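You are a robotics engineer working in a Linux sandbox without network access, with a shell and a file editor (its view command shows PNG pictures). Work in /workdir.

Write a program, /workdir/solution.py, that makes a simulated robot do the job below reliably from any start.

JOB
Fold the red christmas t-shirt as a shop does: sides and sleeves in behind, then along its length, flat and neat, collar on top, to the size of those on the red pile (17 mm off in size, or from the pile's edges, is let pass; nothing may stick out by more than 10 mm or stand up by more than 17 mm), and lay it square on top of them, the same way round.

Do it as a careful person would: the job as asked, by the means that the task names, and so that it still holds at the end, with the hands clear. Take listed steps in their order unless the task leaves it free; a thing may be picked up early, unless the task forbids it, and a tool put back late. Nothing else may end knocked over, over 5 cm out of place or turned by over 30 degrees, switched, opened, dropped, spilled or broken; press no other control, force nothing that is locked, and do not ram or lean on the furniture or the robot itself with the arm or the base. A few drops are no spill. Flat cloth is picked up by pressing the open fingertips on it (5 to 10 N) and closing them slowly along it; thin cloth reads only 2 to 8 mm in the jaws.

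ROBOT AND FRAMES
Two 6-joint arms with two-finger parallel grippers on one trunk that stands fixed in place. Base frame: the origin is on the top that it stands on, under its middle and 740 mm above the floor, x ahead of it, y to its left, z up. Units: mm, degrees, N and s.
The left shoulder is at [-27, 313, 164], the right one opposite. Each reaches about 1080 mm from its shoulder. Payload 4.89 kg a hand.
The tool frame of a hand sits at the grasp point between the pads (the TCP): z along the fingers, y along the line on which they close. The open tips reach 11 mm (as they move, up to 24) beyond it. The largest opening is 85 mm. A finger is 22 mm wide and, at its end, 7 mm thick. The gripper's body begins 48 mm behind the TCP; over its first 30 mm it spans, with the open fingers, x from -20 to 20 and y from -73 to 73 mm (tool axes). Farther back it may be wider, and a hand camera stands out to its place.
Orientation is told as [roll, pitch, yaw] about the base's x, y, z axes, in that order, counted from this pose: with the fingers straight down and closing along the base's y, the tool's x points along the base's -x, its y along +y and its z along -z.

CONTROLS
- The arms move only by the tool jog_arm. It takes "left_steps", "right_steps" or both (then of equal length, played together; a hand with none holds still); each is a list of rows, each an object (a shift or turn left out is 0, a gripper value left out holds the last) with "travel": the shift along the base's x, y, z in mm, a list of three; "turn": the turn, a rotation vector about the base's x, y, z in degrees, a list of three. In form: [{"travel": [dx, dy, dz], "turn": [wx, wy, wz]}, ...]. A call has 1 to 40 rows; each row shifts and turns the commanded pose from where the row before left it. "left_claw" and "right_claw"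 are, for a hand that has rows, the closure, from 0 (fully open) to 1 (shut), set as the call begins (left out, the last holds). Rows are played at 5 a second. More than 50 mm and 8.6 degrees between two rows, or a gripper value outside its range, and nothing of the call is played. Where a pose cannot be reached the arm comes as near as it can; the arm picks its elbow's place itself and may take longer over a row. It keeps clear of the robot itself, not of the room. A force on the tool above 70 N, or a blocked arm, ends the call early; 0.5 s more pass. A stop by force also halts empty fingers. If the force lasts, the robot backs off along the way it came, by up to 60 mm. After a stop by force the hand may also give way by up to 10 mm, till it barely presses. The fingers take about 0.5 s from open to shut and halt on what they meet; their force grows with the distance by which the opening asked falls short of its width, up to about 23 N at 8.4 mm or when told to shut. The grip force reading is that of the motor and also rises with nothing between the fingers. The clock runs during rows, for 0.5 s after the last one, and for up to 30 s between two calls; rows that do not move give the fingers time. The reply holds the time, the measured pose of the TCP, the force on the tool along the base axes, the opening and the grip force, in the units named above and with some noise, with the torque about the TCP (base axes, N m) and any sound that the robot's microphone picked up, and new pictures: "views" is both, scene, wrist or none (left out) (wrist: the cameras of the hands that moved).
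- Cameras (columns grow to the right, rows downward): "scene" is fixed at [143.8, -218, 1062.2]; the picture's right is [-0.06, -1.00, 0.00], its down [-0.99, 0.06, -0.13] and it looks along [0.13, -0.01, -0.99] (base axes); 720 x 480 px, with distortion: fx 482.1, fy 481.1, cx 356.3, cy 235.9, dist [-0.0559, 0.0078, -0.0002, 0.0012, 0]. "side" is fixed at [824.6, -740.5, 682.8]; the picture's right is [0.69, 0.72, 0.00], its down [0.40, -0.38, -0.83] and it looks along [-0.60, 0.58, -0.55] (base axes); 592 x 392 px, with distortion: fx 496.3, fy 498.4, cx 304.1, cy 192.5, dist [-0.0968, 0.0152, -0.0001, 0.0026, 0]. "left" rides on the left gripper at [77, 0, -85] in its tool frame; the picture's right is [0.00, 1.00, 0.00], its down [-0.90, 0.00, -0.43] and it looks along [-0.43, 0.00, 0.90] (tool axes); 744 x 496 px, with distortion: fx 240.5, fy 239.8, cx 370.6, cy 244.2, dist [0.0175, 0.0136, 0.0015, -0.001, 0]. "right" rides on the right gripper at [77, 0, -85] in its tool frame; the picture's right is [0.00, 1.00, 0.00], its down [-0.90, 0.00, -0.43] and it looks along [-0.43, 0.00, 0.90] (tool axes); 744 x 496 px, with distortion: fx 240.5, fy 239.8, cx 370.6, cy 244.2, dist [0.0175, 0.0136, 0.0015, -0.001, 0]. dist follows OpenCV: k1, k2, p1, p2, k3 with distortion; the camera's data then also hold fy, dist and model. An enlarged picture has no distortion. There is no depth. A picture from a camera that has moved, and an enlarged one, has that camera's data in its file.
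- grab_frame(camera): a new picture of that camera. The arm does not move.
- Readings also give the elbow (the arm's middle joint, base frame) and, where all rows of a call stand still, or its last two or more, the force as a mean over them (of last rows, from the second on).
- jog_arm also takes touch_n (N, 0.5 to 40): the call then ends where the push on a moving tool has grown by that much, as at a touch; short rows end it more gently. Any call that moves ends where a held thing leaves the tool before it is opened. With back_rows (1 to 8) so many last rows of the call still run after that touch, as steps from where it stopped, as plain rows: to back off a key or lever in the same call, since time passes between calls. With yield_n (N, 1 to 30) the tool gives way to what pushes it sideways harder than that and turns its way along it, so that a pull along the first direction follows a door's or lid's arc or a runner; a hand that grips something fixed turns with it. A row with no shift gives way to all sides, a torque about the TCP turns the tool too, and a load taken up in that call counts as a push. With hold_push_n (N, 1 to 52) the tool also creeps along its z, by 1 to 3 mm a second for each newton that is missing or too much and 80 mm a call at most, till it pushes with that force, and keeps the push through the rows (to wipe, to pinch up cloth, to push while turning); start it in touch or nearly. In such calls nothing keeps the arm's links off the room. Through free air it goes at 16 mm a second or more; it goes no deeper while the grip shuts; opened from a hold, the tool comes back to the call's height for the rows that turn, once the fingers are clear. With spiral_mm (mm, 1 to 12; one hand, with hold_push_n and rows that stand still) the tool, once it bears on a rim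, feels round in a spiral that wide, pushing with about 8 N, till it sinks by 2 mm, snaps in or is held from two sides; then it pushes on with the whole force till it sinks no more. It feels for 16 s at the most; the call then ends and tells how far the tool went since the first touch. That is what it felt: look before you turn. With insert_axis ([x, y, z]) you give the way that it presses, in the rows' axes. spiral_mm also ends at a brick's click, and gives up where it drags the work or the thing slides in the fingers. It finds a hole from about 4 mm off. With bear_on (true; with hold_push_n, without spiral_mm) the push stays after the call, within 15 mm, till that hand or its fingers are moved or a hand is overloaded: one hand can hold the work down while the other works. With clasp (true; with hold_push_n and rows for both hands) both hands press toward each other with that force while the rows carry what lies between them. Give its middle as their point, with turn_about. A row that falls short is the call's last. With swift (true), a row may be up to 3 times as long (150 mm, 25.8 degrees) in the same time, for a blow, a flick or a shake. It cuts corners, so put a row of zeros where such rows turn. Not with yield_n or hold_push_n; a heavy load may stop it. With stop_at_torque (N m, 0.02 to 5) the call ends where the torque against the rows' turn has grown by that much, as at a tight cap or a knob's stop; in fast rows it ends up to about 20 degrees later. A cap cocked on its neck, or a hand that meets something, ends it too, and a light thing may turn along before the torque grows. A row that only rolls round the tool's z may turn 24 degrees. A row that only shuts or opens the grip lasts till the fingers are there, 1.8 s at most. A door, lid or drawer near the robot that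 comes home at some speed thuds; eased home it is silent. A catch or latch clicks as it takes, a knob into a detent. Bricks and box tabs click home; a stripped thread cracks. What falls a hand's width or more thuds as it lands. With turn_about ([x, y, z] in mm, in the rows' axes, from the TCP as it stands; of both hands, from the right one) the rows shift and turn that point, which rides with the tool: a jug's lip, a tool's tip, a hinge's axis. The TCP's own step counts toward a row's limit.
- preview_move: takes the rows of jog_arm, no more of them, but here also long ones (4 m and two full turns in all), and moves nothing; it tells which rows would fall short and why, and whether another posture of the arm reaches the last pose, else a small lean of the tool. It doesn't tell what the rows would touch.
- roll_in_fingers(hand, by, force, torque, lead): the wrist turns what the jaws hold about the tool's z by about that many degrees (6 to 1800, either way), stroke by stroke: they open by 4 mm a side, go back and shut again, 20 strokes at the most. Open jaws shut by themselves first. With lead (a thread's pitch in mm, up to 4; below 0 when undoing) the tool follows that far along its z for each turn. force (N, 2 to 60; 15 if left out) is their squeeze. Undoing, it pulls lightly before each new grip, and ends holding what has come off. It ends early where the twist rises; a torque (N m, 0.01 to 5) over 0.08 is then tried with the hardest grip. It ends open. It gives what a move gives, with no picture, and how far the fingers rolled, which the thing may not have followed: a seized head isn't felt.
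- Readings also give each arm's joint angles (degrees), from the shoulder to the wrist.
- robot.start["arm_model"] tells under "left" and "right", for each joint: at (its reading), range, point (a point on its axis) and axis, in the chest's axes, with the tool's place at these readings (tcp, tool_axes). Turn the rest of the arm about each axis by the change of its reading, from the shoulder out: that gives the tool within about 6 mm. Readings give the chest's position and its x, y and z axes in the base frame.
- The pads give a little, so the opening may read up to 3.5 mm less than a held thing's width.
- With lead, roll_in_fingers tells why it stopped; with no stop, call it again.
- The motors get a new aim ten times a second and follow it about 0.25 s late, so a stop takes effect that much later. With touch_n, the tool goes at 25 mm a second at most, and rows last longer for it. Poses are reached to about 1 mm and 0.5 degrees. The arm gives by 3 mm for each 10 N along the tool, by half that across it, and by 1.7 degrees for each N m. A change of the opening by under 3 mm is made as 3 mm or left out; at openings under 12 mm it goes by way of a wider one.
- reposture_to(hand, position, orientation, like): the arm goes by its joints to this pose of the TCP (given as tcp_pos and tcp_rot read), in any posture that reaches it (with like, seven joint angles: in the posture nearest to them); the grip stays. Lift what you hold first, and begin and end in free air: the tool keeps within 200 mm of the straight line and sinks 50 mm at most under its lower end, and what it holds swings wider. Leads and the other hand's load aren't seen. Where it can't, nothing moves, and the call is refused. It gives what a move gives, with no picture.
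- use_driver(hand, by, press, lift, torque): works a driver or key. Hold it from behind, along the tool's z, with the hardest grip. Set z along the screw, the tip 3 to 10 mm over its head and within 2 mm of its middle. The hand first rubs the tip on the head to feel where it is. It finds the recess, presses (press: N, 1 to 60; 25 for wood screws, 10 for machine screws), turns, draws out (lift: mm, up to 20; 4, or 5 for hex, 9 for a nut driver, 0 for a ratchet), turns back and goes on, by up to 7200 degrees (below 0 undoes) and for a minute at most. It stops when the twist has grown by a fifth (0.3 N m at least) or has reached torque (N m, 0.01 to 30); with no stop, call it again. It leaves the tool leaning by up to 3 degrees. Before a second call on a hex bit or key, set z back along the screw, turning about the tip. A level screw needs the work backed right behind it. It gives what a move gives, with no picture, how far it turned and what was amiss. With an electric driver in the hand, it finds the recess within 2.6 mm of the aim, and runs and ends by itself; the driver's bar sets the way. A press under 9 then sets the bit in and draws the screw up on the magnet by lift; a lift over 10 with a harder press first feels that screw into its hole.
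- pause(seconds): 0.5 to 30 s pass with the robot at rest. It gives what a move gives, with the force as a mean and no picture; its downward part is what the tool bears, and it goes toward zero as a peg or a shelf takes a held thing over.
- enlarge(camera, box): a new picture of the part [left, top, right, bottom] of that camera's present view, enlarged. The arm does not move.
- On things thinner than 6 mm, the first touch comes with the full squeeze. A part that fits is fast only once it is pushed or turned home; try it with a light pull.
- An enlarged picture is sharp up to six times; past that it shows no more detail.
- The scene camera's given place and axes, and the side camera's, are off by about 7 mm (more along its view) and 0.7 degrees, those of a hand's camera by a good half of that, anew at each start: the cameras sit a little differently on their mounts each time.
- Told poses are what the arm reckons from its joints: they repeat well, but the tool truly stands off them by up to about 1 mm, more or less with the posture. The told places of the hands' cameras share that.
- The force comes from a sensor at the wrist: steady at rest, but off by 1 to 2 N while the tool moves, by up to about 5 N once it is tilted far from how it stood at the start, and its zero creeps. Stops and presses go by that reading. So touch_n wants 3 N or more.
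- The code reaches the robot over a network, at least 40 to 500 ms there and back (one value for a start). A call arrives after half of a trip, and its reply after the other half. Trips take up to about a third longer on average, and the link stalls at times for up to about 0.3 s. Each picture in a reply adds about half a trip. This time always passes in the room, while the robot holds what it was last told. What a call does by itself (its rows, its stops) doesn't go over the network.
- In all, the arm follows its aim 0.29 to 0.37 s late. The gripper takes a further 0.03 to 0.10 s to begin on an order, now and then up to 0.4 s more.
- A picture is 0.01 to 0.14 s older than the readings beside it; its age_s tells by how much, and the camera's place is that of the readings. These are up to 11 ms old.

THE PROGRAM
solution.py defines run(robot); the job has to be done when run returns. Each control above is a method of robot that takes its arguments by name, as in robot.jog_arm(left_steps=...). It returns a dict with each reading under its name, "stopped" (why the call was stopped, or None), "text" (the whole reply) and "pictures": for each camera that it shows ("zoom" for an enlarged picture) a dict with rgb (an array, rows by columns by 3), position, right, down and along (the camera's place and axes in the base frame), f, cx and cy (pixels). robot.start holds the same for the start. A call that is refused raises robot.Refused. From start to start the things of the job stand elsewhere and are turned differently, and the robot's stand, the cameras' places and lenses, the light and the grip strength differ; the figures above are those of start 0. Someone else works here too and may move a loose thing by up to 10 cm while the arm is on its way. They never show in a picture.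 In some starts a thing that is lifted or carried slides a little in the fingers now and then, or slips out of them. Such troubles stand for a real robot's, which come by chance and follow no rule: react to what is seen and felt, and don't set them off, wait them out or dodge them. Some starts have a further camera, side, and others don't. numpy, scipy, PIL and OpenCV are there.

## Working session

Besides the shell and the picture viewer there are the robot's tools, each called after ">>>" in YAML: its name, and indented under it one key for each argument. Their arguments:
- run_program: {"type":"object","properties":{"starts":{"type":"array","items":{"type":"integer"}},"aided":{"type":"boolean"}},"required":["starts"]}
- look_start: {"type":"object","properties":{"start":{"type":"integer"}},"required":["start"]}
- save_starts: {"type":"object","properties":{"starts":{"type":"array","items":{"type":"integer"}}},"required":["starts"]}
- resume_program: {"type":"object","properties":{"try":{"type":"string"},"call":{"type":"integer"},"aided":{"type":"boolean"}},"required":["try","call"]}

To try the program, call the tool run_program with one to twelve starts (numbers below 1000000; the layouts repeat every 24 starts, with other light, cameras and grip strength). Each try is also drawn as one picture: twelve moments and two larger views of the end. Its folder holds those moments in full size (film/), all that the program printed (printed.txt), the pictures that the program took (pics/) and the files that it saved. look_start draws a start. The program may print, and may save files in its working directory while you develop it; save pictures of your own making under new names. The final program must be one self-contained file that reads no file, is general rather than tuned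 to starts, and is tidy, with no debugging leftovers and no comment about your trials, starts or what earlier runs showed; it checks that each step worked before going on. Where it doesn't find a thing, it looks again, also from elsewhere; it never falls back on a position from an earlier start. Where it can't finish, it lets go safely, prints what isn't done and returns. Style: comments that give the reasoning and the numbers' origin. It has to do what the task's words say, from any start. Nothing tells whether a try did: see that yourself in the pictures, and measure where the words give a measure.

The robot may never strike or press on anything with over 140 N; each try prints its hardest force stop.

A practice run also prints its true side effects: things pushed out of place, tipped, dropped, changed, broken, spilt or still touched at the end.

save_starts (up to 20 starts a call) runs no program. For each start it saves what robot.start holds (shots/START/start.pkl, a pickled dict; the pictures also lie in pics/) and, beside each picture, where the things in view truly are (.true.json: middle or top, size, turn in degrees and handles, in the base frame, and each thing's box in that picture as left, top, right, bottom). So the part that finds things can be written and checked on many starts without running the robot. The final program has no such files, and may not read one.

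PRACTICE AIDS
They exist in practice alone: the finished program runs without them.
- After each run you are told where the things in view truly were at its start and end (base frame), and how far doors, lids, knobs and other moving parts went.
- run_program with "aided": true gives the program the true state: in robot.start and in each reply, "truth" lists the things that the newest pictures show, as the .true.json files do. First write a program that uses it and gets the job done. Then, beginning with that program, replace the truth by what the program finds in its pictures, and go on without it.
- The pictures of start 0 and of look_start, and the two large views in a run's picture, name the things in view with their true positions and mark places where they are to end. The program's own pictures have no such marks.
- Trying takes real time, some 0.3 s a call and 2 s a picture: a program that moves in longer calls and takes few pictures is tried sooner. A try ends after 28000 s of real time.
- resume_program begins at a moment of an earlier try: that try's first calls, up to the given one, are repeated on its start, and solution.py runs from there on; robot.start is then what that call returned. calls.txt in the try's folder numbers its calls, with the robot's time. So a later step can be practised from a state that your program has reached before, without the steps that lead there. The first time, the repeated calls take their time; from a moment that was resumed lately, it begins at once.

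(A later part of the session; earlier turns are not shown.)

```bash
cd /workdir && cat src/f_spread.py
```

```text
# ---------------------------------------------------------------------------
# Spreading the shirt: flat, face down, its hem towards the pile's side
# ---------------------------------------------------------------------------

SIDES = np.array([[-1, 1], [1, 1]])


def both(places, z, yaws, lean=(0, 0), give=HOLDING):
    """Waypoints for two hands."""
    return np.array([at(place, height, yaw, lean, give)
                     for place, height, yaw in zip(places, np.broadcast_to(z, 2), np.broadcast_to(yaws, 2))])


def spanning(middle, direction, span):
    """Two places `span` apart, the second in that direction (degrees) from the first."""
    return middle + np.outer((-0.5, 0.5), span * heading(direction))


def closing(direction):
    """The yaw at which the jaws close along a direction."""
    return angle(direction) + 90


class Spreader:
    """A heap is opened in steps. Held up by a tip, its lowest point is the far
    end of a diagonal. Laid out by that, it shows a sleeve; laid out by both
    sleeves, its hem; and laid out by the corners of its hem, it lies flat."""

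    def __init__(self, table):
        self.table, self.arms = table, table.arms
        self.layout, self.tries = None, 0
        # After a lay towards the robot the cloth is bunched up till x = flat_from,
        # and `span` is how far apart the hands had held it.
        self.flat_from, self.span = -np.inf, 0

    def spread(self, place, chest=None):
        """Gives the sight of the shirt as it lies ready for folding. It lies
        near `place`, or folded on the pile with its chest at `chest`."""
        table, arms, failures, by_hem = self.table, self.arms, 0, 0
        self.layout = self.find_layout()
        for _ in range(P["lays"]):
            if arms.reply["time_s"] > P["tmax"]: raise Done  # DEV
            try:
                if chest is not None:
                    top, chest = chest, None
                    place = self.take_from_pile(top)
                    if P["stop"] == "taken": table.shirt(place); log_truth(table); raise Done  # DEV
                sight = table.shirt(place)
                sight.fit((self.flat_from, table.end), sight.guesses())
                on_table = sight.frame(*PATTERN.T)[:, 0] < table.end - 12
                trunk = on_table & ((PATTERN[:, 1] < 220) | (np.abs(PATTERN[:, 0]) < 105))
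                flat = self.flat_from < 0 and sight.agreement(on_table) > 0.55
                log("ready?", sight.agreement(trunk), sight.agreement(on_table), sight.frame.origin, float(angle(sight.frame.axis)), sight.print_shows(sight.frame))  # DEV
                if flat and sight.agreement(trunk) > 0.7 and self.lies_right(sight):
                    return sight
                hem = self.flat_hem(sight) if flat else sight.hem(self.flat_from)
                sleeve, tips = self.other_sleeve(sight), self.tips(sight)
                log("spread", sight.agreement(slice(None)), flat, hem is not None, sleeve is not None, arms.holding)  # DEV
                self.flat_from = -np.inf
                if sleeve and hem is None:
                    place, by_hem = self.lay_by_sleeves(*sleeve), 0
                # Where laying it by the hem leads nowhere, that edge is folded over or is no hem.
                elif hem is not None and failures < 3 and by_hem < 2 + flat:
                    arms.release(gap=25)
                    place, by_hem = self.lay_by_hem(sight, hem, flat, 4 * failures), by_hem + 1
                else:
                    arms.release(gap=25)
                    place, by_hem = self.lay_by_tail(tips), 0
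                failures = 0
            except Unseen:
                arms.release(gap=25)
                chest = table.pile(0, 50)
            except Trouble as why:
                print("Trying again:", why)
                log("TROUBLE", why, traceback.extract_tb(why.__traceback__)[1:][-4:])  # DEV
                failures, self.flat_from = failures + 1, -np.inf
                place = place if isinstance(why, Missed) else table.resting_place()
                arms.set_down(place)
        raise Trouble("the shirt does not come to lie flat")

    def lies_right(self, sight):
        frame = sight.frame
        return (not sight.print_shows(frame) and frame.axis[1] * self.table.side > 0.9
                and length(frame.origin - self.layout.origin) < 70)

    @staticmethod
    def flat_hem(sight):
        """The hem's corners; one that hangs over the table's edge is taken from the pattern."""
        tips = [sight.farthest(sight.frame(*unit(local - (0, 200))) - sight.frame.origin, sight.frame(*local), 50)
                for local in SIDES * HEM_CORNER]
        return np.array([tip[0] if tip else sight.frame(*local) for tip, local in zip(tips, SIDES * HEM_CORNER)])

    def other_sleeve(self, sight):
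        """The tip of the sleeve that no hand holds, after a lay by a diagonal; or None."""
        if not self.arms.holding:
            return None
        apex = sight.farthest(np.array([1.0, 0]), sight.middle, 400)
        tips = [sight.corner(local) for local in SIDES * SLEEVE_TIP
                if sight.agreement(slice(None)) > 0.2 and sight.frame(*local)[0] > self.flat_from]
        tips = [tip for tip in tips if tip and tip[0][0] > apex[0][0] - 60]
        # No two places but the ends of a diagonal are over 495 mm apart.
        return max(tips, key=lambda tip: tip[0][0]) if tips else apex if self.span > 495 else None

    def tips(self, sight):
        """Tips to hang the shirt from, the most promising first."""
        tips = [tip for tip in sight.tips() if self.table.can_pinch(tip[0] + 12 * tip[1])]
        if self.flat_from > 0:
            # What hung lowest between the hands is a corner that neither held.
            apex = sight.farthest(np.array([1.0, 0]), sight.middle, 400)
            flat = [sight.corner(local) for local in SIDES * HEM_CORNER if sight.frame(*local)[0] > self.flat_from]
            return [tip for tip in flat + [apex] if tip and self.table.can_pinch(tip[0] + 12 * tip[1])][:1] + tips

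        # From the collar both hem corners hang equally low and would be caught
        # together; of a heap's two ends, the blunter is less likely the collar.
        def bluntness(tip):
            return (filled(sight.outline) & (length(MAP - tip[0]) < 45)).sum()

        tips = sorted(tips[:2], key=bluntness, reverse=True) + tips[2:4]
        self.tries += 1     # after a try that led nowhere, another tip comes first
        return [tips[k] for k in np.roll(np.arange(len(tips)), 1 - self.tries)]

    def take_from_pile(self, chest):
        """Open the shirt that lies on the pile. A light, narrow pinch takes only its upper half."""
        pile = self.table.pile
        tips = [(chest + u * pile.right + w * pile.axis, -pile.axis) for u, w in ((-48, 20), (48, 20), (0, -20), (0, -90))]
        return self.lay_by_tail(tips, self.table.top + 16, 26, 4.0)

    def lay_by_tail(self, tips, surface=0.0, gap=40, force=7.5):
        """Hang the shirt from one tip, trail it over the table, and take its tail too."""
        table, arms = self.table, self.arms
        holder, outwards = int(table.side < 0), table.place(0, 1)
        x, out = min(380, table.end - 100, table.wall - 180), table.border + 120
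        for tip, inward in tips:
            with contextlib.suppress(Trouble):
                choice = arms.choose([[at(tip + 12 * inward, surface + z, closing(inward), give=give)]
                                      for z, give in ((0, TIPPING), (130, ALOFT))], gap, [(holder,)])
                log("tip", tip, inward)  # DEV
                arms.pinch(choice, -inward, 2, force)
                break
        else:
            raise Missed("no tip of the shirt can be caught")
        yaw = 90 if arms.poses[holder, 3] > 0 else -90

        def find_tail():
            arms.check_hold()
            sight = table.sight(table.look(table.place(x - 30, out + 40), 280, 1 - holder))
            if sight: snap("tail", sight.view, 3, table.place(x, out + 100), 200)  # DEV
            # Nearer to the holding hand the cloth is in the air.
            return sight and sight.farthest(-outwards, table.place(x, out + 30), 200)

        # The shirt's longest diagonal is 525 mm; held elsewhere or still folded, it hangs
        # shorter. The tail is dragged a little, so that corners of different reach come apart.
        for share, lift in ((1.0, 130 + 5 * surface), (0.68, 0)):
            arms.move({holder: [arms.here(holder, (0, 0, lift), ALOFT)] + [
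                at(table.place(x, out + share * far), share * z, yaw, give=ALOFT)
                for far, z in ((0, 540), (20, 490), (120, 400), (250, 320), (380, 260))]})
            tail = find_tail()
            if tail:
                break
        for bite in (7, 13, 18):
            if not tail or not table.can_pinch(tail[0] + bite * tail[1]):
                raise Trouble("the shirt's tail is not to be seen")
            tip, inward = tail
            log("tail", tip, inward)  # DEV
            with contextlib.suppress(Missed):
                arms.pinch(arms.choose([[at(tip + bite * inward, 0, closing(inward), give=PINCHING)]], 32, [(1 - holder,)]), -inward)
                break
            tail = find_tail()
        else:
            raise Trouble("the shirt's tail can't be caught")
        # Below a diagonal, the other sleeve hangs 312 mm deep.
        self.span = self.hang([arms.here(h, (0, 0, 100 * (h != holder)), ALOFT) for h in (0, 1)])
        place = self.lay_towards_robot(self.span, 312 if self.span > 470 else 270)
        # That sleeve now lies farthest from the robot, and nearer to the hem's corner
        # than to the first sleeve. The hand on that one keeps its hold for now.
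        red = MAP[table.view(None).red(CLOTH_Z)]
        red = red[(np.abs(red[:, 1] - place[1]) < 230) & (red[:, 0] < table.end + 20) & (table.pile.distance(red) > 40)]
        apex = red[red[:, 0] > red[:, 0].max() - 25].mean(0) if len(red) else place
        log("apex", apex, arms.poses[:, :2])  # DEV
        arms.release(gap=25, hands=[int(np.argmin(length(arms.poses[:, :2] - apex)))])
        return place

    def lay_by_sleeves(self, tip, inward):
        """One hand holds a sleeve already; the other takes this tip."""
        table, arms = self.table, self.arms
        for bite in (12, 20, 28):
            grasp = np.minimum(tip + bite * inward, (table.reach, np.inf))
            if not table.can_pinch(grasp):
                continue
            with contextlib.suppress(Missed):
                arms.pinch(arms.choose([[at(grasp, 0, closing(inward), give=TIPPING)]], 36, [(1 - arms.holding[0],)]), -inward)
                break
        else:
            raise Missed("the sleeve can't be caught")
        span = self.hang([arms.here(h, (*(0.1 * (arms.poses[1 - h, :2] - arms.poses[h, :2])), 150), ALOFT) for h in (0, 1)])
        place = self.lay_towards_robot(span, SLEEVE_TIP[1] + 8)
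        arms.release(gap=25)
        return place

    def hang(self, lifted):
        """Lift the shirt between the hands and draw it taut. Gives their distance."""
        table, arms = self.table, self.arms
        middle = table.place(min(400, table.wall - 130), table.border + 215)
        places = spanning(middle, -90, max(length(arms.poses[0, :3] - arms.poses[1, :3]) - 15, 250))
        arms.follow([lifted, both(places, 380, np.floor(arms.poses[:, 3] / 180) * 180 + 90, give=ALOFT)])
        return arms.stretch(540)

    def lay_towards_robot(self, span, depth):
        """Draw the shirt, which hangs `depth` below the hands, over the table
        so that its lower edge lies flat."""
        table, arms = self.table, self.arms
        out, yaws, span = table.border + 215, arms.poses[:, 3], span - 12
        far, last_span = min(table.end - 48, table.wall - 110, 510), min(span - 50, 300)
        # The outer hand has to keep 205 mm from the base of its arm.
        beside = max(BASES[0, 1] - (out + last_span / 2), 0)
        near = max(BASES[0, 0] + np.sqrt(max(205 ** 2 - beside ** 2, 0)), 185) + 15
        # Trailing cloth sags so that each mm of height costs about 0.68 mm of
        # its length. The hands stop pulling where its edge has come to `far`.
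        last_z = np.clip((depth - (far - near)) / 0.68, 45, 260)
        way = [both(spanning(table.place(x, out), -90, apart), z, yaws, give=ALOFT)
               for x, z, apart in ((far + 30, 370, span), (far + 30, 310, span),
                                   ((far + near) / 2, (310 + last_z) / 2, span - 10),
                                   (near, last_z, min(span - 30, 380)), (near - 15, 22, last_span))]
        arms.follow(way)
        self.flat_from = near + 10
        log("laid", float(near), float(far), float(last_z))  # DEV
        return table.place((far + near) / 2 - 30, out)

    def find_layout(self):
        """Where the shirt shall lie: its hem beside the pile, and both the hem's corners in reach."""
        table = self.table
        x = min(table.end - 178, table.wall - 280, 330)
        # The collar has to touch down at x = 320 or more to pass the nearest arm's base.
        collar = max(min(x + 80, table.reach - 165), x + 45, P["collarx"])
        layout = Frame(table.place(x, max(table.border + 32, -110)), table.place(collar - x, 455))
        log("layouts", layout.origin, layout.axis)  # DEV
        return layout

    def lay_by_hem(self, sight, hem, flat, deeper):
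        """Hang the shirt from its hem and draw it over the table, face down if that can be told."""
        table, arms, gap, bite = self.table, self.arms, P["hgap"], P["hbite"] + deeper
        frame = sight.frame if flat else Frame(hem.mean(0), across(hem[1] - hem[0]))
        grasps = hem + bite * frame.axis + np.outer((13, -13), frame.right)
        grasps[:, 0] = np.minimum(grasps[:, 0], table.end - 20)
        grasps += np.outer(np.clip(34 - table.pile.distance(grasps), 0, 25), 1.3 * frame.axis)
        if not table.can_pinch(grasps):
            raise Trouble("the hem lies too near the pile")
        held = bite + gap / 2
        middle, direction = grasps.mean(0), angle(grasps[1] - grasps[0])
        span = min(length(grasps[1] - grasps[0]), 2 * HEM_CORNER[0] - 26)
        goal, axis = self.layout.origin, self.layout.axis
        # The collar touches down 470 mm from the hem's place and is then drawn a little.
        top, yaw = goal + 490 * axis, closing(frame.axis)
        lifted = middle + 100 * frame.axis

        def rising(turn):
            return [both(grasps, 0, yaw, give=PINCHING),
                    both(spanning(middle + 50 * frame.axis, direction, span - 20), 150, yaw, give=ALOFT)] + [
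                both(spanning(lifted + t * (top - lifted), direction + share * turn, span - 20), z, yaw + share * turn, give=ALOFT)
                for t, share, z in ((0.1, 0.25, 400), (0.3, 0.6, 450), (0.65, 0.9, 450))]

        def laying(direction, span, yaws):
            # The hem's edge ends `held` beyond the fingertips.
            return [both(spanning(goal + (held + far) * axis, direction, span), z, yaws, -lean * axis, give)
                    for far, z, lean, give in ((465, 440, 25, ALOFT), (465, 395, 25, ALOFT), (340, 340, 25, ALOFT),
                                               (170, 190, 20, ALOFT), (50, 50, 12, ALOFT), (0, 8, 7, HOLDING))]

        # Drawn with its trunk trailing as it now lies, the shirt keeps its upper
        # face up; after half a turn more it shows the other. Till it lies flat
        # the print may be covered, and a much easier way is then preferred.
        keep = wrap(angle(axis) - angle(frame.axis))
        worth = (1000 if flat else 10) * (1 if sight.print_shows(frame) else -1)
        choices = []
        for turn, bonus in ((keep, -worth), (keep - 180, worth), (keep + 180, worth)):
            # The arm on the working side ends at the nearer corner, or the arms would cross.
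            order = (0, 1) if (heading(direction + turn)[0] > 0) == (table.side > 0) else (1, 0)
            try:
                if abs(turn) < (215 if flat else 150):
                    choice = arms.choose(rising(turn) + laying(direction + turn, span, yaw + turn), gap, [order])
                    choices.append((choice.cost - bonus, turn, choice))
            except Trouble:
                continue
        if not choices:
            raise Trouble("the hem is out of reach")
        _, turn, choice = min(choices, key=lambda c: c[0])
        log("hem", float(keep), float(turn), worth, choice.hands, goal, axis)  # DEV

        def spanned(way, span):
            way = way.copy()
            way[..., :2] = way[..., :2].mean(1, keepdims=True) + unit(way[..., :2] - way[:, ::-1, :2]) * span / 2
            return way

        arms.pinch(choice, -frame.axis)
        arms.follow([*choice.way[1:5], *spanned(choice.way[5:6], span - 20)])
        span = arms.stretch(2 * HEM_CORNER[0]) - 8
        arms.follow(spanned(choice.way[6:], span), step=35)
        # The leading finger's corner is 22 mm from the hand's middle, and must not touch the pile.
        strokes = np.arange(0, held + 21, 5.0)
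        free = table.pile.distance(arms.poses[arms.holding, None, :2] - np.outer(strokes, axis)) > 32
        log("wipes", np.max(strokes * free.cumprod(1), axis=1))  # DEV
        arms.release(np.outer(np.max(strokes * free.cumprod(1), axis=1), -axis), 25)
        return goal + 210 * axis
```

```bash
cd /workdir && cat src/g_fold.py; cat dry.sh rep.sh
```

```text
# ---------------------------------------------------------------------------
# Folding
# ---------------------------------------------------------------------------

def edge(sight, frame, side, rows):
    """How far from the frame's middle line the outline runs on one side (+1 or -1), at some w."""
    u, w = frame.local(sight.outline).T
    return np.array([np.max(side * u[np.abs(w - row) < 4], initial=0) for row in rows])


def fold_in(sight, frame, side, rows, expected):
    """How far from the frame's middle line a fold shows between two rows. A
    sleeve may lie across it, so the inner part of the outline counts."""
    if sight is None:
        return expected
    u, w = frame.local(sight.outline).T
    fold = (sight.seen & (side * sight.normals @ frame.right > 0.85) & (np.abs(side * u - expected) < 30)
            & (w > rows[0]) & (w < rows[1]))
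    log("   fold_in", side, int(fold.sum()), side * u[fold][::2])  # DEV
    return np.percentile(side * u[fold], 35) if fold.sum() > 3 else expected


def ends(outline, columns):
    """The least and the greatest w of an outline, at some u."""
    u, w = outline.T
    crossings = [w[np.abs(u - column) < 6] for column in columns]
    if min(map(len, crossings)) < 2:
        raise Trouble("the shirt has an odd shape")
    return np.array([(some.min(), some.max()) for some in crossings]).T


def straight(rows, values):
    """The straight line through most of the values, as a function of w."""
    slope, offset = stats.theilslopes(values, rows, method="joint")[:2]
    return lambda w: offset + slope * np.asarray(w, float)


def pulled(frame, side, rows, pulls):
    """The frame after its middle line was drawn to one side by `pulls` at two rows."""
    first, second = frame(side * pulls, rows)
    axis = unit(second - first)
    return Frame(first - rows[0] * axis, axis)


def drag(arms, choice, thickness, force):
    """Press on the cloth at the choice's first waypoints and take it along to its last."""
    arms.press(choice, thickness, force)
    last = choice.way[-1].copy()
    for h in choice.hands:
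        last[h, 2] = arms.poses[h, 2] + lowest(last[h], choice.gap) - lowest(arms.poses[h], choice.gap)
    try:
        arms.move({h: [last[h]] for h in choice.hands}, step=16)
    finally:
        arms.shift({h: (0, 0, 50) for h in choice.hands})


def slide(arms, frame, goal, u, rows):
    """Press the fingertips on two places of the cloth and draw it from one frame to another."""
    yaw, turn = closing(frame.axis), wrap(angle(goal.axis) - angle(frame.axis))
    log("slide", (goal(u, rows) - frame(u, rows)).ravel(), np.array(u, float))  # DEV
    drag(arms, arms.choose([both(frame(u, rows), 0, yaw, give=SLIDING),
                            both(goal(u, rows), 0, yaw + turn, give=SLIDING)], 22), 1, 6.0)
    return goal


def persist(step, *args):
    """Repeat a step, each time with a deeper bite, while the fingers miss the cloth."""
    for deeper in (0, 4, 8):
        try:
            return step(*args, deeper)
        except Missed as why:
            print("Trying again:", why)
            log("TROUBLE", why, traceback.extract_tb(why.__traceback__)[1:][-4:])  # DEV
    raise Trouble("the cloth can't be caught")


# A side is held at the hem's corner and on the sleeve's upper edge, 26 mm beyond
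# the trunk's width: the rest of the sleeve then hangs down outside and comes to
# lie on the flap, short of the fold.
SIDE_HOLDS = np.array([[HEM_CORNER[0] - 11, 10.0], [P["hu"], 361.0 - 0.55 * (P["hu"] - 178)]])
SIDE_ROWS, SIDE_GAP = SIDE_HOLDS[:, 1], 30.0
END_ZONES = ((12, 90), (330, 405))      # the rows by which a fold is judged for each of those holds
SLIDE_ROWS = np.array([60.0, 335.0])


class Folder:
    """Folds the shirt that lies face down. The table is too narrow for both
    its sides to be in reach at once, so it is slid to and fro."""

    def __init__(self, table, sight):
        self.table, self.arms, self.sight, self.frame = table, table.arms, sight, sight.frame
        self.far = int(np.sign(sight.frame.right[0]))

    def fold_sides(self):
        """The far side comes first: hanging over the table's edge, it would
        draw the shirt after it. Gives the frame of the strip that is left."""
        width = self.table.pile.size[0] + P["width"]
        self.slide_in()
        # Once let go, a fold eases outwards by 3 mm; over the other sleeve, by 10.
        persist(self.fold_side, self.far, np.full(2, width / 2 - 3), None)
        self.look_again(-self.far)
        if np.abs(self.far_fold() - width / 2).max() > 25:
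            raise Trouble("the first fold lies too far from its line")
        self.slide_out()
        first = self.far_fold()
        log("first", first)  # DEV
        persist(self.fold_side, -self.far, width - first - (2, 10), first)
        return self.frame

    def far_fold(self):
        return np.array([np.percentile(edge(self.sight, self.frame, self.far, np.arange(*zone, 8.0)), 70)
                         for zone in END_ZONES])

    def look_again(self, side):
        """Find the shirt near where it is expected, by one half of its trunk."""
        expected = self.frame
        self.sight = sight = self.table.shirt(expected(side * 30, 215), 340, name="half")
        half = (PATTERN[:, 0] * side > -60) & (PATTERN[:, 1] < 220)
        sight.fit((-np.inf, self.table.end), [expected])
        if sight.agreement(half) < 0.3:
            sight.fit((-np.inf, self.table.end), [expected] + [
                guess for guess in sight.guesses() if guess.axis @ expected.axis > 0.9
                and length(guess.origin - expected.origin) < 150])
        if sight.agreement(half) < 0.3:
            raise Trouble("the shirt does not lie flat any more")
        self.frame = sight.frame
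        log("half", sight.frame.local(expected.origin), float(wrap(angle(sight.frame.axis) - angle(expected.axis))), edge(sight, sight.frame, -side, np.arange(10, 400, 32)))  # DEV

    def slide_in(self):
        """Draw the flat shirt towards the robot, while its far side is out of reach."""
        for slack in (8, 20, 20):
            beyond = self.frame(self.far * SIDE_HOLDS[:, 0], SIDE_ROWS)[:, 0] - self.table.reach
            if beyond.max() < slack:
                return
            goal = pulled(self.frame, -self.far, SIDE_ROWS, np.maximum(beyond + 8, 0))
            self.frame = slide(self.arms, self.frame, goal, -self.far * P["inu"], SLIDE_ROWS)
            self.look_again(self.far)

    def elbow_room(self, frame):
        """How well a hand reaches the near sleeve of a shirt that lies there. It has to lean by
        20 degrees at 165 mm from its base; by more straight ahead of it, or beside the robot."""
        hold = frame(*(SIDE_HOLDS[1] * (-self.far, 1)))
        return (length(hold - self.table.place(*BASES[0, :2]))
                - 0.3 * max(abs(hold[1]) - 360, 0) - 0.35 * max(170 - hold[0], 0))

    def roomier(self, frame):
        """The nearest frame in which the near sleeve is in easy reach: farther out,
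        then nearer to the pile. The far fold stays on the table, or its flap would fall open."""
        table, rows = self.table, np.array([0.0, 410.0])
        now, most = frame(0, rows), min(table.end - P["most"], table.wall - 135)
        for x in np.r_[np.arange(now[1, 0] - 40, most, 10), most]:
            xs = np.minimum(np.maximum((x, x + 40), now[:, 0]), most)
            frame = Frame((xs[0], now[0, 1]), table.place(xs[1] - xs[0], rows[1]))
            if self.elbow_room(frame) > 200:
                break
        for _ in range(8):
            nearer = Frame(frame(0, -5), frame.axis)
            if self.elbow_room(frame) > 200 or table.pile.distance(nearer(-self.far * np.arange(-90, 161, 10.0), 0)).min() < 30:
                break
            frame = nearer
        return frame

    def slide_out(self):
        """Draw the half-folded shirt away from the robot, till its near side is in reach."""
        for enough, least in ((180, 10), (160, 22), (160, 22)):
            frame, goal = self.frame, self.roomier(self.frame)
            if self.elbow_room(frame) > enough or self.elbow_room(goal) < self.elbow_room(frame) + least:
                return
            u = np.minimum(self.table.reach - 8 - goal(0, SLIDE_ROWS)[:, 0], 60)
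            self.frame = slide(self.arms, frame, goal, self.far * u, SLIDE_ROWS)
            self.look_again(-self.far)

    def side_way(self, frame, side, u, lines, deeper=0):
        """The best Choice for turning a side over from holds at u, and the frame afterwards."""
        # Closing drags the cloth outwards by most of the inner finger's way.
        goal, choices = pulled(frame, side, SIDE_ROWS, np.array([11.0, 8.0])), []
        # A hand can lean only across its jaws' line, so near its base the
        # jaws on the sleeve are twisted from across the shirt towards its length.
        for twist in (0, 25, 45, 60, 75):
            jaws, rows = heading(np.array([0.0, -twist])), SIDE_ROWS - (0, deeper + twist / 9)
            held_u, held_w = (np.c_[u, rows] - SIDE_GAP / 2 * jaws).T
            yaw, line = closing(frame(side * jaws[:, 0], jaws[:, 1]) - frame.origin), lines + P["short"]
            flap = held_u - line
            way = [both(frame(side * u, rows), 0, yaw, give=PINCHING), both(frame(side * (u + 4), held_w), 14, yaw)]
            # The flap rolls over in a low arc, drawn 6 mm longer to keep it smooth.
            way += [both(goal(side * (line + out * flap), held_w + (0, 6)), z + up * np.minimum(0.8 * flap, 75), yaw)
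                    for out, z, up in ((1, 14, 0), (0.5, 10, 0.7), (-0.1, 10, 1), (-0.7, 14, 0.5), (-1, 22, 0))]
            choices += [choice._replace(cost=choice.cost + twist / 15) for choice in self.arms.choices(way, SIDE_GAP)]
            if any(choice.cost < 4 + twist / 15 for choice in choices):
                break
        return min(choices, key=lambda choice: choice.cost, default=None), goal

    def fold_side(self, side, lines, opposite, deeper):
        """Turn one side over, so that the fold's outside comes to u = lines;
        `opposite` is where the other side's fold runs, if there is one."""
        if deeper:
            self.look_again(side)
        arms, sight, frame = self.arms, self.sight, self.frame
        u = np.array([np.median(edge(sight, frame, side, row + np.array([-6, 2, 10]))) for row in SIDE_ROWS]) - 11
        u = np.minimum(u - (deeper, 0), (np.inf, SIDE_HOLDS[1, 0]))
        u -= np.maximum(frame(side * u, SIDE_ROWS)[:, 0] - (self.table.end - 20), 0)
        if np.any(u < lines + 30):
            raise Trouble("a side of the shirt does not lie flat")
        for nearer in (0, 12, 24):
            choice, goal = self.side_way(frame, side, u - (0, nearer), lines, deeper)
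            if choice:
                break
        else:
            raise Trouble("a side of the shirt is out of reach")
        log("side", side, int(choice.cost), np.array(lines), u, nearer, goal.origin, float(angle(goal.axis)), choice.way[0, :, :6])  # DEV
        arms.pinch(choice, side * frame.right)
        arms.follow(choice.way[1:], step=25, rest=1)
        # The flap has stopped short. Each hand's camera shows how far the fold
        # has still to roll; the hand goes twice as far.
        shifts = {}
        for k, hand in enumerate(choice.hands):
            near = self.table.sight(self.table.view(hand), 8.0, goal(0, SIDE_ROWS[k]))
            ahead = fold_in(near, goal, side, END_ZONES[k], lines[k] + P["short"]) - lines[k]
            log("trim", k, float(ahead))  # DEV
            if opposite is not None and k == 0:
                # At the hem the other fold shows too, and tells how far the whole shirt has slid.
                ahead += (fold_in(near, goal, -side, END_ZONES[k], opposite[k]) - opposite[k]) / 2
                log("trim+", float(ahead))  # DEV
            shifts[hand] = (*(-side * np.clip(2 * ahead, 0, 80) * goal.right), -9)
        arms.shift(shifts, step=14)
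        arms.release()
        self.frame = goal

    def fold_length(self, frame, deeper):
        """Lay the hem on the shoulders. Gives the frame of the packet (at its
        fold, towards the collar), and the outline of its collar's end in that frame."""
        table, arms, gap, bite = self.table, self.arms, 34, 12 + deeper
        sight = table.shirt(frame(0, 215), 300, 6.0, "strip")
        snap_sight(sight)  # DEV
        side_zoom(arms, "strip", frame(0, 290), 150)  # DEV
        box = Box(sight.outline, frame.axis)
        frame, rows = Frame(box(0, -box.size[1] / 2), box.axis), np.arange(14, 390, 8.0)
        left, right = (edge(sight, frame, side, rows) for side in (-1, 1))
        log("strip", box.size, left[::4], right[::4], ends(frame.local(sight.outline), (-78, 78)))  # DEV
        if P["stop"] == "strip": raise Done  # DEV
        if not -16 - P["loose"] < box.size[0] - table.pile.size[0] < 22 + P["loose"] or abs(box.size[1] - NECK[1]) > 40:
            raise Trouble("the sides are not folded to the pile's width")
        # The strip may be a little bent; the collar's half gives the packet its line.
        hem_middle = frame(np.median((right - left)[:5]) / 2, 0)
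        frame = pulled(frame, 1, rows[[0, -1]], straight(rows[22:], (right - left)[22:] / 2)(rows[[0, -1]]))
        columns = np.array([-68.0, 68.0])
        grasps = frame.local(hem_middle)[0] + columns
        model = frame.local(sight.outline)
        held, shoulders = ends(model, grasps)[0] + bite + gap / 2, ends(model, (-70, 70))[1].min()
        # The hem's edge unrolls 29 mm beyond the fingers. It has to end 12 to 28 mm
        # short of the shoulders, for a pinch there to catch both halves; within
        # that, the fold goes where the packet gets the pile's length in the end.
        landing = 2 * (model[:, 1].max() - table.pile.size[1] - P["longer"]) - held.mean()
        landing = np.clip(landing, shoulders - P["lfar"], shoulders - P["lnear"])
        line = (held.mean() + landing) / 2
        flap = line - held
        # Drawn towards the pile's side, the collar comes away from the arm's base.
        # The first 25 mm of that only take up slack.
        pull = min(table.side * frame(0, shoulders)[1] - 235, table.side * frame(0, line)[1] - table.border - 55)
        pull = max(pull + 25, gap / 2 + 8)
        low, yaw = table.top + 30 if pull > 40 else 25, closing(frame.axis)

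        def arc(goal, points):
            return [both(goal(1.03 * columns, line + out * flap), z, yaw) for out, z in points]

        goal, descent = Frame(frame(0, -pull), frame.axis), ((0.8, 65), (1, 20))
        choice = arms.choose([both(frame(grasps, held - gap / 2), 0, yaw, give=PINCHING),
                              both(frame(grasps, held - gap / 2 + 4), low, yaw)]
                             + arc(goal, ((-1 + 0.002 * low, low), (-0.4, 115), (0.3, 115), *descent)), gap)
        arms.pinch(choice, -frame.axis, 2)
        arms.follow(choice.way[1:-2], step=30, rest=1)
        # Half way over, a hand's camera shows where the pull has left the collar.
        last, part, best = choice.way[-2:].copy(), model[:, 1] > shoulders - 90, 0.45
        for hand in (int(table.side < 0), int(table.side > 0)):
            collar = table.sight(table.view(hand), 6.0, goal(0, 370))
            found, share = collar.find(model, part, goal) if collar else (goal, 0)
            if collar: snap("arc", collar.view, 6.0, goal(0, 300), 200, [goal(*model.T)], [(p, (0, 255, 0)) for p in found(*model[part].T)])  # DEV
            log("arc", pull, landing, shoulders, share, goal.local(found(0, 400)), float(wrap(angle(found.axis) - angle(goal.axis))))  # DEV
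            if share > best:
                best, better = share, found
            if best > 0.7:
                break
        if best > 0.45:
            last[..., :2], goal = better(*np.moveaxis(goal.local(last[..., :2]), -1, 0)), better
        arms.follow(last, step=30)
        arms.release(P["lwipe"] * goal.axis)
        return Frame(goal(0, line), goal.axis), model - (0, line)
for k in "$@"; do echo $k; done | OMP_NUM_THREADS=1 xargs -P2 -I{} python3 t2.py {} 2>&1 | grep -E "^(    carry|[0-9]+ t|EXC|Trou|  File|[A-Za-z]+Error)" | cut -c1-400
r=$1; shift; for k in "$@"; do echo "== $k"; grep -E "^(${PAT:-strip|packet|behind|inspect|TRUTH|nudge|TROUBLE|EXC})" runs/${r}_start$k/log.txt | sed -E 's/^(strip [^]]*\]).*/\1/; s/^(packet [^]]*\] [^]]*\] [^]]*\]).*/\1/; s/ pile err.*//; s/^(TROUBLE.{50}).*/\1/' | cut -c1-150; done
```

```bash
cd /workdir && ls runs | grep ^029 && PAT="packet|behind|aside|drag|inspect|TRUTH|TROUBLE|EXC|RESULT|    carry|carry" sh rep.sh 029 $(ls runs | grep ^029 | sed 's/029_start//') | cut -c1-170 | head -190
```

```text
029_start72
029_start73
029_start74
029_start75
029_start77
029_start79
029_start80
029_start82
029_start83
029_start86
029_start88
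029_start91
== 72
packet [186.9, 230.7] [-90.1, 89.8] 0.88 [-92.7, 88.6]
packet [186.6, 232.7] [-88.9, 91.3] 1.0 [-90.7, 90.7]
carry 19 14 46 [[2, -8], [1, -8]] [[-15, -25], [-10, -10]] [[-27, -27], [-16, -9]] [[-40, -16], [-37, -9]] [[-35, -15], [-32, -13]]
behind [8.1, 8.1] [7.8, 7.8] 61
aside -21.7
inspect [0.7, 29.5, 6.7, -6] [[-6.1, -102.4]] [-6.1, -50.4]
TRUTH corners [[-87, -137], [89, -136], [82, 58], [-93, 46]] thick 51.0 neck [-3.6, 47.4]
drag [0, 2.6] [0, 50.4]
inspect [3.6, 20.2, 10.1, -6.7] [[-6.2, -68.2]] [-6.2, -16.2]
TRUTH corners [[-87, -133], [90, -122], [81, 73], [-74, 84]] thick 37.0 neck [-7.5, 80.4]
drag [-6.2, -83.2] [7.5, 0]
inspect [4.3, 22.2, 11.4, -6.7] [[-4.1, -71]] [-4.1, -19]
TRUTH corners [[-81, -135], [90, -122], [81, 73], [-75, 80]] thick 35.0 neck [-8.8, 80]
drag [0, 34] [0, 19]
inspect [4.3, 20.8, 11.4, -6] [[-3.8, -66.7]] [-3.8, -14.7]
TRUTH corners [[-83, -133], [90, -121], [82, 75], [-64, 99]] thick 35.0 neck [-11.6, 85.8]
drag [0, 38.3] [0, 14.7]
inspect [3.8, 18.9, 10.4, -3.4] [[-4.9, -61.2]] [-4.9, -9.2]
TRUTH corners [[-84, -131], [91, -120], [77, 83], [-67, 103]] thick 36.0 neck [-11.6, 90.2]
drag [0, 43.8] [0, 9.2]
inspect [3.6, 19.4, 10.7, -3.4] [[-4.7, -61.3]] [-4.7, -9.3]
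TRUTH corners [[-84, -131], [91, -120], [78, 82], [-65, 103]] thick 36.0 neck [-10.3, 90.7]
RESULT False
== 73
packet [185.9, 225.7] [-90.7, 86.8] 1.0 [-92.9, 86.2]
carry 19 14 9 [[1, -8], [0, -8]] [[-6, -17], [-3, 0]] [[-8, -20], [-2, 1]] [[-17, -24], [-1, 0]] [[-17, -23], [0, -1]]
behind [8.8, 9.5] [7.9, 8.5] 58
aside -5.1
inspect [4, 33.2, 11.8, -6.2] [[5.9, -101.6]] [5.9, -49.6]
TRUTH corners [[-79, -144], [103, -126], [82, 69], [-95, 60]] thick 32.0 neck [-2.8, 62.5]
drag [0, 3.4] [0, 49.6]
inspect [4.6, 22.5, 18.9, -6.6] [[3.8, -72.2]] [3.8, -20.2]
TRUTH corners [[-82, -132], [103, -121], [81, 74], [-98, 61]] thick 31.0 neck [-3.3, 83.6]
drag [0, 32.8] [0, 20.2]
inspect [5.2, 20.7, 19.3, -4.6] [[3.9, -67.9]] [3.9, -15.9]
TRUTH corners [[-82, -129], [102, -119], [49, 104], [-98, 61]] thick 32.0 neck [-3.9, 87.1]
drag [0, 37.1] [0, 15.9]
inspect [4.6, 19.1, 19.4, -2] [[3.8, -64.8]] [3.8, -12.8]
TRUTH corners [[-83, -127], [102, -118], [49, 106], [-98, 61]] thick 33.0 neck [-3.6, 90.3]
drag [0, 40.2] [0, 12.8]
inspect [5.1, 18.4, 20, -0.6] [[3.5, -63.1]] [3.5, -11.1]
TRUTH corners [[-83, -127], [102, -117], [50, 107], [-97, 62]] thick 34.0 neck [-2.8, 92.1]
drag [0, 41.9] [0, 11.1]
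inspect [4.7, 18.1, 20, -0.5] [[3.9, -62.7]] [3.9, -10.7]
TRUTH corners [[-83, -127], [102, -117], [50, 108], [-97, 62]] thick 34.0 neck [-2.8, 92.1]
RESULT False
== 74
packet [189.5, 227.3] [-93.7, 94.1] 0.84 [-88.9, 83.5]
carry 19 14 1 [[0, -8], [0, -8]] [[0, -4], [0, 0]] [[-1, -5], [0, 0]] [[-1, -6], [0, 0]] [[-2, -8], [0, 0]]
behind [7.9, 7.6] [7.3, 6.3] 58
aside -0.4
inspect [1.7, 31.1, 13, -5.5] [[10.1, -106.3]] [10.1, -54.3]
TRUTH corners [[-62, -140], [107, -135], [81, 62], [-93, 52]] thick 32.0 neck [-11.4, 48.3]
drag [0, -1.3] [0, 54.3]
inspect [1.5, 25.6, 16.2, -5.8] [[9.2, -78.9]] [9.2, -26.9]
TRUTH corners [[-65, -138], [104, -128], [92, 62], [-94, 53]] thick 30.0 neck [-10, 71.5]
drag [0, 26.1] [0, 26.9]
inspect [0.5, 21.7, 18.4, -5.4] [[9.2, -59.3]] [9.2, -7.3]
TRUTH corners [[-64, -131], [104, -115], [78, 80], [-62, 103]] thick 34.0 neck [-8.3, 90.6]
drag [9.2, -74.3] [-11, 0]
inspect [0.5, 22.6, 14.1, -5.6] [[6.2, -61.6]] [6.2, -9.6]
TRUTH corners [[-64, -133], [101, -116], [79, 80], [-78, 86]] thick 33.0 neck [-8.3, 89.6]
drag [6.2, -76.6] [-7.4, 0]
inspect [0.6, 22.6, 11.1, -5.9] [[4.2, -63]] [4.2, -11]
TRUTH corners [[-65, -133], [99, -117], [80, 80], [-77, 86]] thick 33.0 neck [-8.3, 89.6]
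drag [0, 42] [0, 11]
inspect [0.5, 21.1, 12.6, -5.1] [[5, -58.6]] [5, -6.6]
TRUTH corners [[99, -115], [83, 79], [-60, 105], [-64, -130]] thick 35.0 neck [-5.4, 90.8]
RESULT False
== 75
== 77
packet [181.5, 233.3] [-90.3, 90.8] 0.98 [-86.3, 78.8]
carry 19 14 81 [[-12, -6], [10, -6]] [[-22, 60], [-26, 51]] [[-14, 50], [-15, 41]] [[-11, 37], [-14, 31]] [[-10, 26], [-13, 22]]
behind [6.8, 8.3] [6.8, 7.5] 66
aside -14.8
inspect [-0.9, 31, -2.6, -1.4] [[13.3, -109.3]] [13.3, -57.3]
TRUTH corners [[-88, -135], [74, -122], [78, 50], [-90, 51]] thick 47.0 neck [19.9, 22.6]
drag [0, -4.3] [0, 57.3]
inspect [-0.2, 29.8, -2.6, -1.3] [[12.2, -108.5]] [12.2, -56.5]
TRUTH corners [[-89, -132], [74, -120], [80, 55], [-90, 52]] thick 41.0 neck [18.7, 54.3]
drag [0, -3.5] [0, 56.5]
inspect [1.7, 20, -2.6, -1.2] [[7.6, -84.4]] [7.6, -32.4]
TRUTH corners [[-94, -127], [69, -116], [75, 86], [-68, 82]] thick 41.0 neck [22.5, 73.6]
drag [0, 20.6] [0, 32.4]
inspect [6.4, 16.1, -2.6, -1.8] [[5.1, -76.6]] [5.1, -24.6]
TRUTH corners [[-98, -119], [66, -113], [78, 89], [-66, 92]] thick 43.0 neck [24.3, 79.4]
drag [0, 28.4] [0, 24.6]
inspect [7.7, 16.6, -2.7, -1.7] [[5.3, -73.3]] [5.3, -21.3]
TRUTH corners [[-99, -115], [65, -114], [79, 92], [-68, 96]] thick 43.0 neck [24.7, 84.8]
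drag [0, 31.7] [0, 21.3]
inspect [9, 13.3, -3.3, 3.5] [[3.7, -63.6]] [3.7, -11.6]
TRUTH corners [[-100, -113], [64, -109], [78, 93], [-68, 97]] thick 45.0 neck [24.2, 88.3]
RESULT False
TRUTH corners [[-494, 234], [-168, 72], [-205, 358], [-460, 319]] thick 7.0 neck [-397.5, 307.4]
== 79
TROUBLE the fingers did not catch the cloth ['lay_by_hem:
== 80
packet [187.7, 240.2] [-89.9, 89.7] 1.0 [-96.3, 89.1]
carry 19 14 22 [[-9, -8], [10, -8]] [[-2, 2], [-7, -29]] [[-3, 2], [-10, -31]] [[-8, 2], [-23, -36]] [[-10, 2], [-28, -34]]
behind [4.8, 4.4] [4.8, 4.4] 66
TROUBLE the fingers caught only one half of the packet ['
packet [187.4, 231.5] [-91.6, 93.7] 0.98 [-97.6, 87.6]
carry 19 14 22 [[-9, -8], [10, -8]] [[-2, 2], [-7, -28]] [[-3, 2], [-10, -31]] [[-8, 2], [-23, -36]] [[-10, 2], [-29, -34]]
behind [8.8, 7.5] [7.5, 7.5] 70
aside -6.8
inspect [4.6, 13.4, 7.1, -1.4] [[-1.3, -78.6]] [-1.3, -26.6]
TRUTH corners [[86, -110], [89, 84], [-96, 62], [-93, -101]] thick 51.0 neck [9.6, 74.1]
drag [0, 26.4] [0, 26.6]
inspect [4.7, 10, 7.1, -1.1] [[-1.6, -69.3]] [-1.6, -17.3]
TRUTH corners [[86, -106], [90, 84], [-76, 84], [-92, -98]] thick 42.0 neck [9.5, 86.2]
drag [0, 35.7] [0, 17.3]
inspect [5.4, 10.3, 7, -1.3] [[-2.2, -68.2]] [-2.2, -16.2]
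TRUTH corners [[86, -106], [91, 84], [-77, 85], [-92, -97]] thick 41.0 neck [8.3, 89.1]
drag [0, 36.8] [0, 16.2]
inspect [6, 9.3, 7.1, -1.3] [[-1.4, -64.6]] [-1.4, -12.6]
TRUTH corners [[86, -104], [91, 85], [-75, 90], [-92, -94]] thick 40.0 neck [6.8, 94]
drag [0, 40.4] [0, 12.6]
inspect [5.7, 8.1, 8.2, -1.9] [[-0.7, -60.6]] [-0.7, -8.6]
TRUTH corners [[86, -102], [91, 85], [-77, 92], [-92, -92]] thick 39.0 neck [6.5, 97.9]
drag [0, 44.4] [0, 8.6]
inspect [5.2, 7.6, 8.5, -1.6] [[-0.4, -59.3]] [-0.4, -7.3]
TRUTH corners [[86, -102], [91, 85], [-77, 93], [-92, -91]] thick 39.0 neck [6.4, 98.9]
RESULT True
== 82
packet [181.5, 232.6] [-90.5, 86.6] 1.0 [-89.2, 76.3]
TROUBLE a move ended early: stopped in row 2 (left hand):
== 83
packet [185.2, 231.7] [-92, 92.5] 0.95 [-92.2, 90.7]
carry 19 14 40 [[-10, -9], [8, -6]] [[-4, 15], [-18, -39]] [[-6, 15], [-23, -42]] [[-7, 16], [-36, -43]] [[-9, 16], [-37, -34]]
behind [7.6, 7.1] [7.1, 7.1] 60
aside -14.5
inspect [14.3, 14.3, 2.7, -1.8] [[-0.3, -91.9]] [-0.3, -39.9]
TRUTH corners [[-99, -107], [75, -109], [82, 78], [-90, 76]] thick 50.0 neck [12.9, 55.8]
drag [0, 13.1] [0, 39.9]
inspect [14.2, 12.6, 3.2, -1.8] [[-0.1, -89.4]] [-0.1, -37.4]
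TRUTH corners [[-100, -104], [74, -109], [83, 77], [-91, 77]] thick 45.0 neck [12.3, 67]
drag [0, 15.6] [0, 37.4]
inspect [13.3, 2.1, 2.4, -1.9] [[2, -70.4]] [2, -18.4]
TRUTH corners [[-99, -97], [73, -102], [86, 85], [-94, 78]] thick 48.0 neck [9.7, 87.5]
drag [0, 34.6] [0, 18.4]
inspect [13.4, -1.4, 1.4, -1.8] [[3, -62.7]] [3, -10.7]
TRUTH corners [[-98, -95], [73, -100], [87, 87], [-94, 79]] thick 47.0 neck [10.2, 91.4]
drag [0, 42.3] [0, 10.7]
inspect [13.5, -1.6, 1.8, -1.8] [[3, -62.2]] [3, -10.2]
TRUTH corners [[-98, -94], [73, -100], [87, 87], [-94, 79]] thick 47.0 neck [10.5, 93.4]
drag [0, 42.8] [0, 10.2]
inspect [13.3, -2.5, 1.7, -1.6] [[3.2, -60.7]] [3.2, -8.7]
TRUTH corners [[-98, -94], [73, -100], [87, 88], [-94, 79]] thick 47.0 neck [10.6, 94.4]
RESULT True
== 86
packet [189.4, 233.1] [-92, 90.5] 1.0 [-92.8, 91.9]
carry 19 14 106 [[-11, -9], [8, -7]] [[-23, 60], [-35, 73]] [[-15, 47], [-19, 62]] [[-13, 34], [-13, 49]] [[-11, 25], [-9, 37]]
behind [8.4, 8.4] [8, 7.7] 60
aside -18.0
inspect [7.2, 26.6, 3.2, -0.9] [[-5.1, -105.4]] [-5.1, -53.4]
TRUTH corners [[-91, -140], [89, -124], [89, 31], [-92, 42]] thick 43.0 neck [-8.1, 48.1]
drag [0, -0.36] [0, 53.4]
inspect [7.9, 27.8, 0.7, -1.3] [[-11.1, -87]] [-11.1, -35]
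TRUTH corners [[-95, -136], [85, -123], [86, 50], [-89, 66]] thick 47.0 neck [-3.5, 67.6]
drag [0, 18] [0, 35]
inspect [8, 27.6, 1.1, -1.2] [[-10.5, -82.9]] [-10.5, -30.9]
TRUTH corners [[-95, -137], [84, -123], [82, 57], [-86, 69]] thick 47.0 neck [-1.4, 71.2]
drag [0, 22.1] [0, 30.9]
inspect [9.1, 28.1, 1.5, -1.2] [[-12.4, -75.1]] [-12.4, -23.1]
TRUTH corners [[-97, -135], [80, -123], [84, 58], [-78, 80]] thick 48.0 neck [-0.3, 75]
drag [0, 29.9] [0, 23.1]
inspect [10.1, 26.8, 0.9, -1.6] [[-13.1, -69.8]] [-13.1, -17.8]
TRUTH corners [[-98, -131], [78, -119], [85, 59], [-77, 82]] thick 49.0 neck [0.8, 78.8]
drag [-13.1, -84.8] [15.8, 0]
inspect [4.7, 30, 7.3, -0.9] [[-1.5, -73.7]] [-1.5, -21.7]
TRUTH corners [[-90, -135], [86, -120], [86, 66], [-78, 80]] thick 39.0 neck [-0.5, 78.2]
RESULT False
TRUTH corners [[-189, -35], [-179, 160], [-386, 240], [-528, 84]] thick 0.0 neck [-477.2, 168]
== 88
TROUBLE the fingers did not catch the cloth ['lay_by_hem:
== 91
TROUBLE the fingers did not catch the cloth ['fold_length
packet [197.7, 237.2] [-87.2, 93.8] 1.0 [-78.8, 93.7]
carry 19 14 1 [[1, -8], [0, -8]] [[0, -2], [0, 0]] [[0, -3], [0, 0]] [[0, -3], [0, 0]] [[0, -4], [0, 0]]
behind [7.6, 6.8] [7.2, 5.2] 66
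aside -0.13
inspect [10.9, 34.1, 6, -6.6] [[-23.1, -100.6]] [-23.1, -48.6]
TRUTH corners [[69, -145], [92, 26], [-101, 45], [-107, -143]] thick 37.0 neck [-32.5, 48.9]
drag [0, 4.4] [0, 48.6]
inspect [11.6, 32.3, 8.6, -6.2] [[-22.8, -88.7]] [-22.8, -36.7]
TRUTH corners [[69, -143], [96, 26], [-105, 54], [-105, -141]] thick 30.0 neck [-31.5, 64]
drag [0, 16.3] [0, 36.7]
inspect [13.9, 32.1, 11.4, -6.2] [[-21.8, -68.6]] [-21.8, -16.6]
TRUTH corners [[67, -144], [99, 26], [-105, 66], [-106, -131]] thick 34.0 neck [-29.4, 76.1]
```

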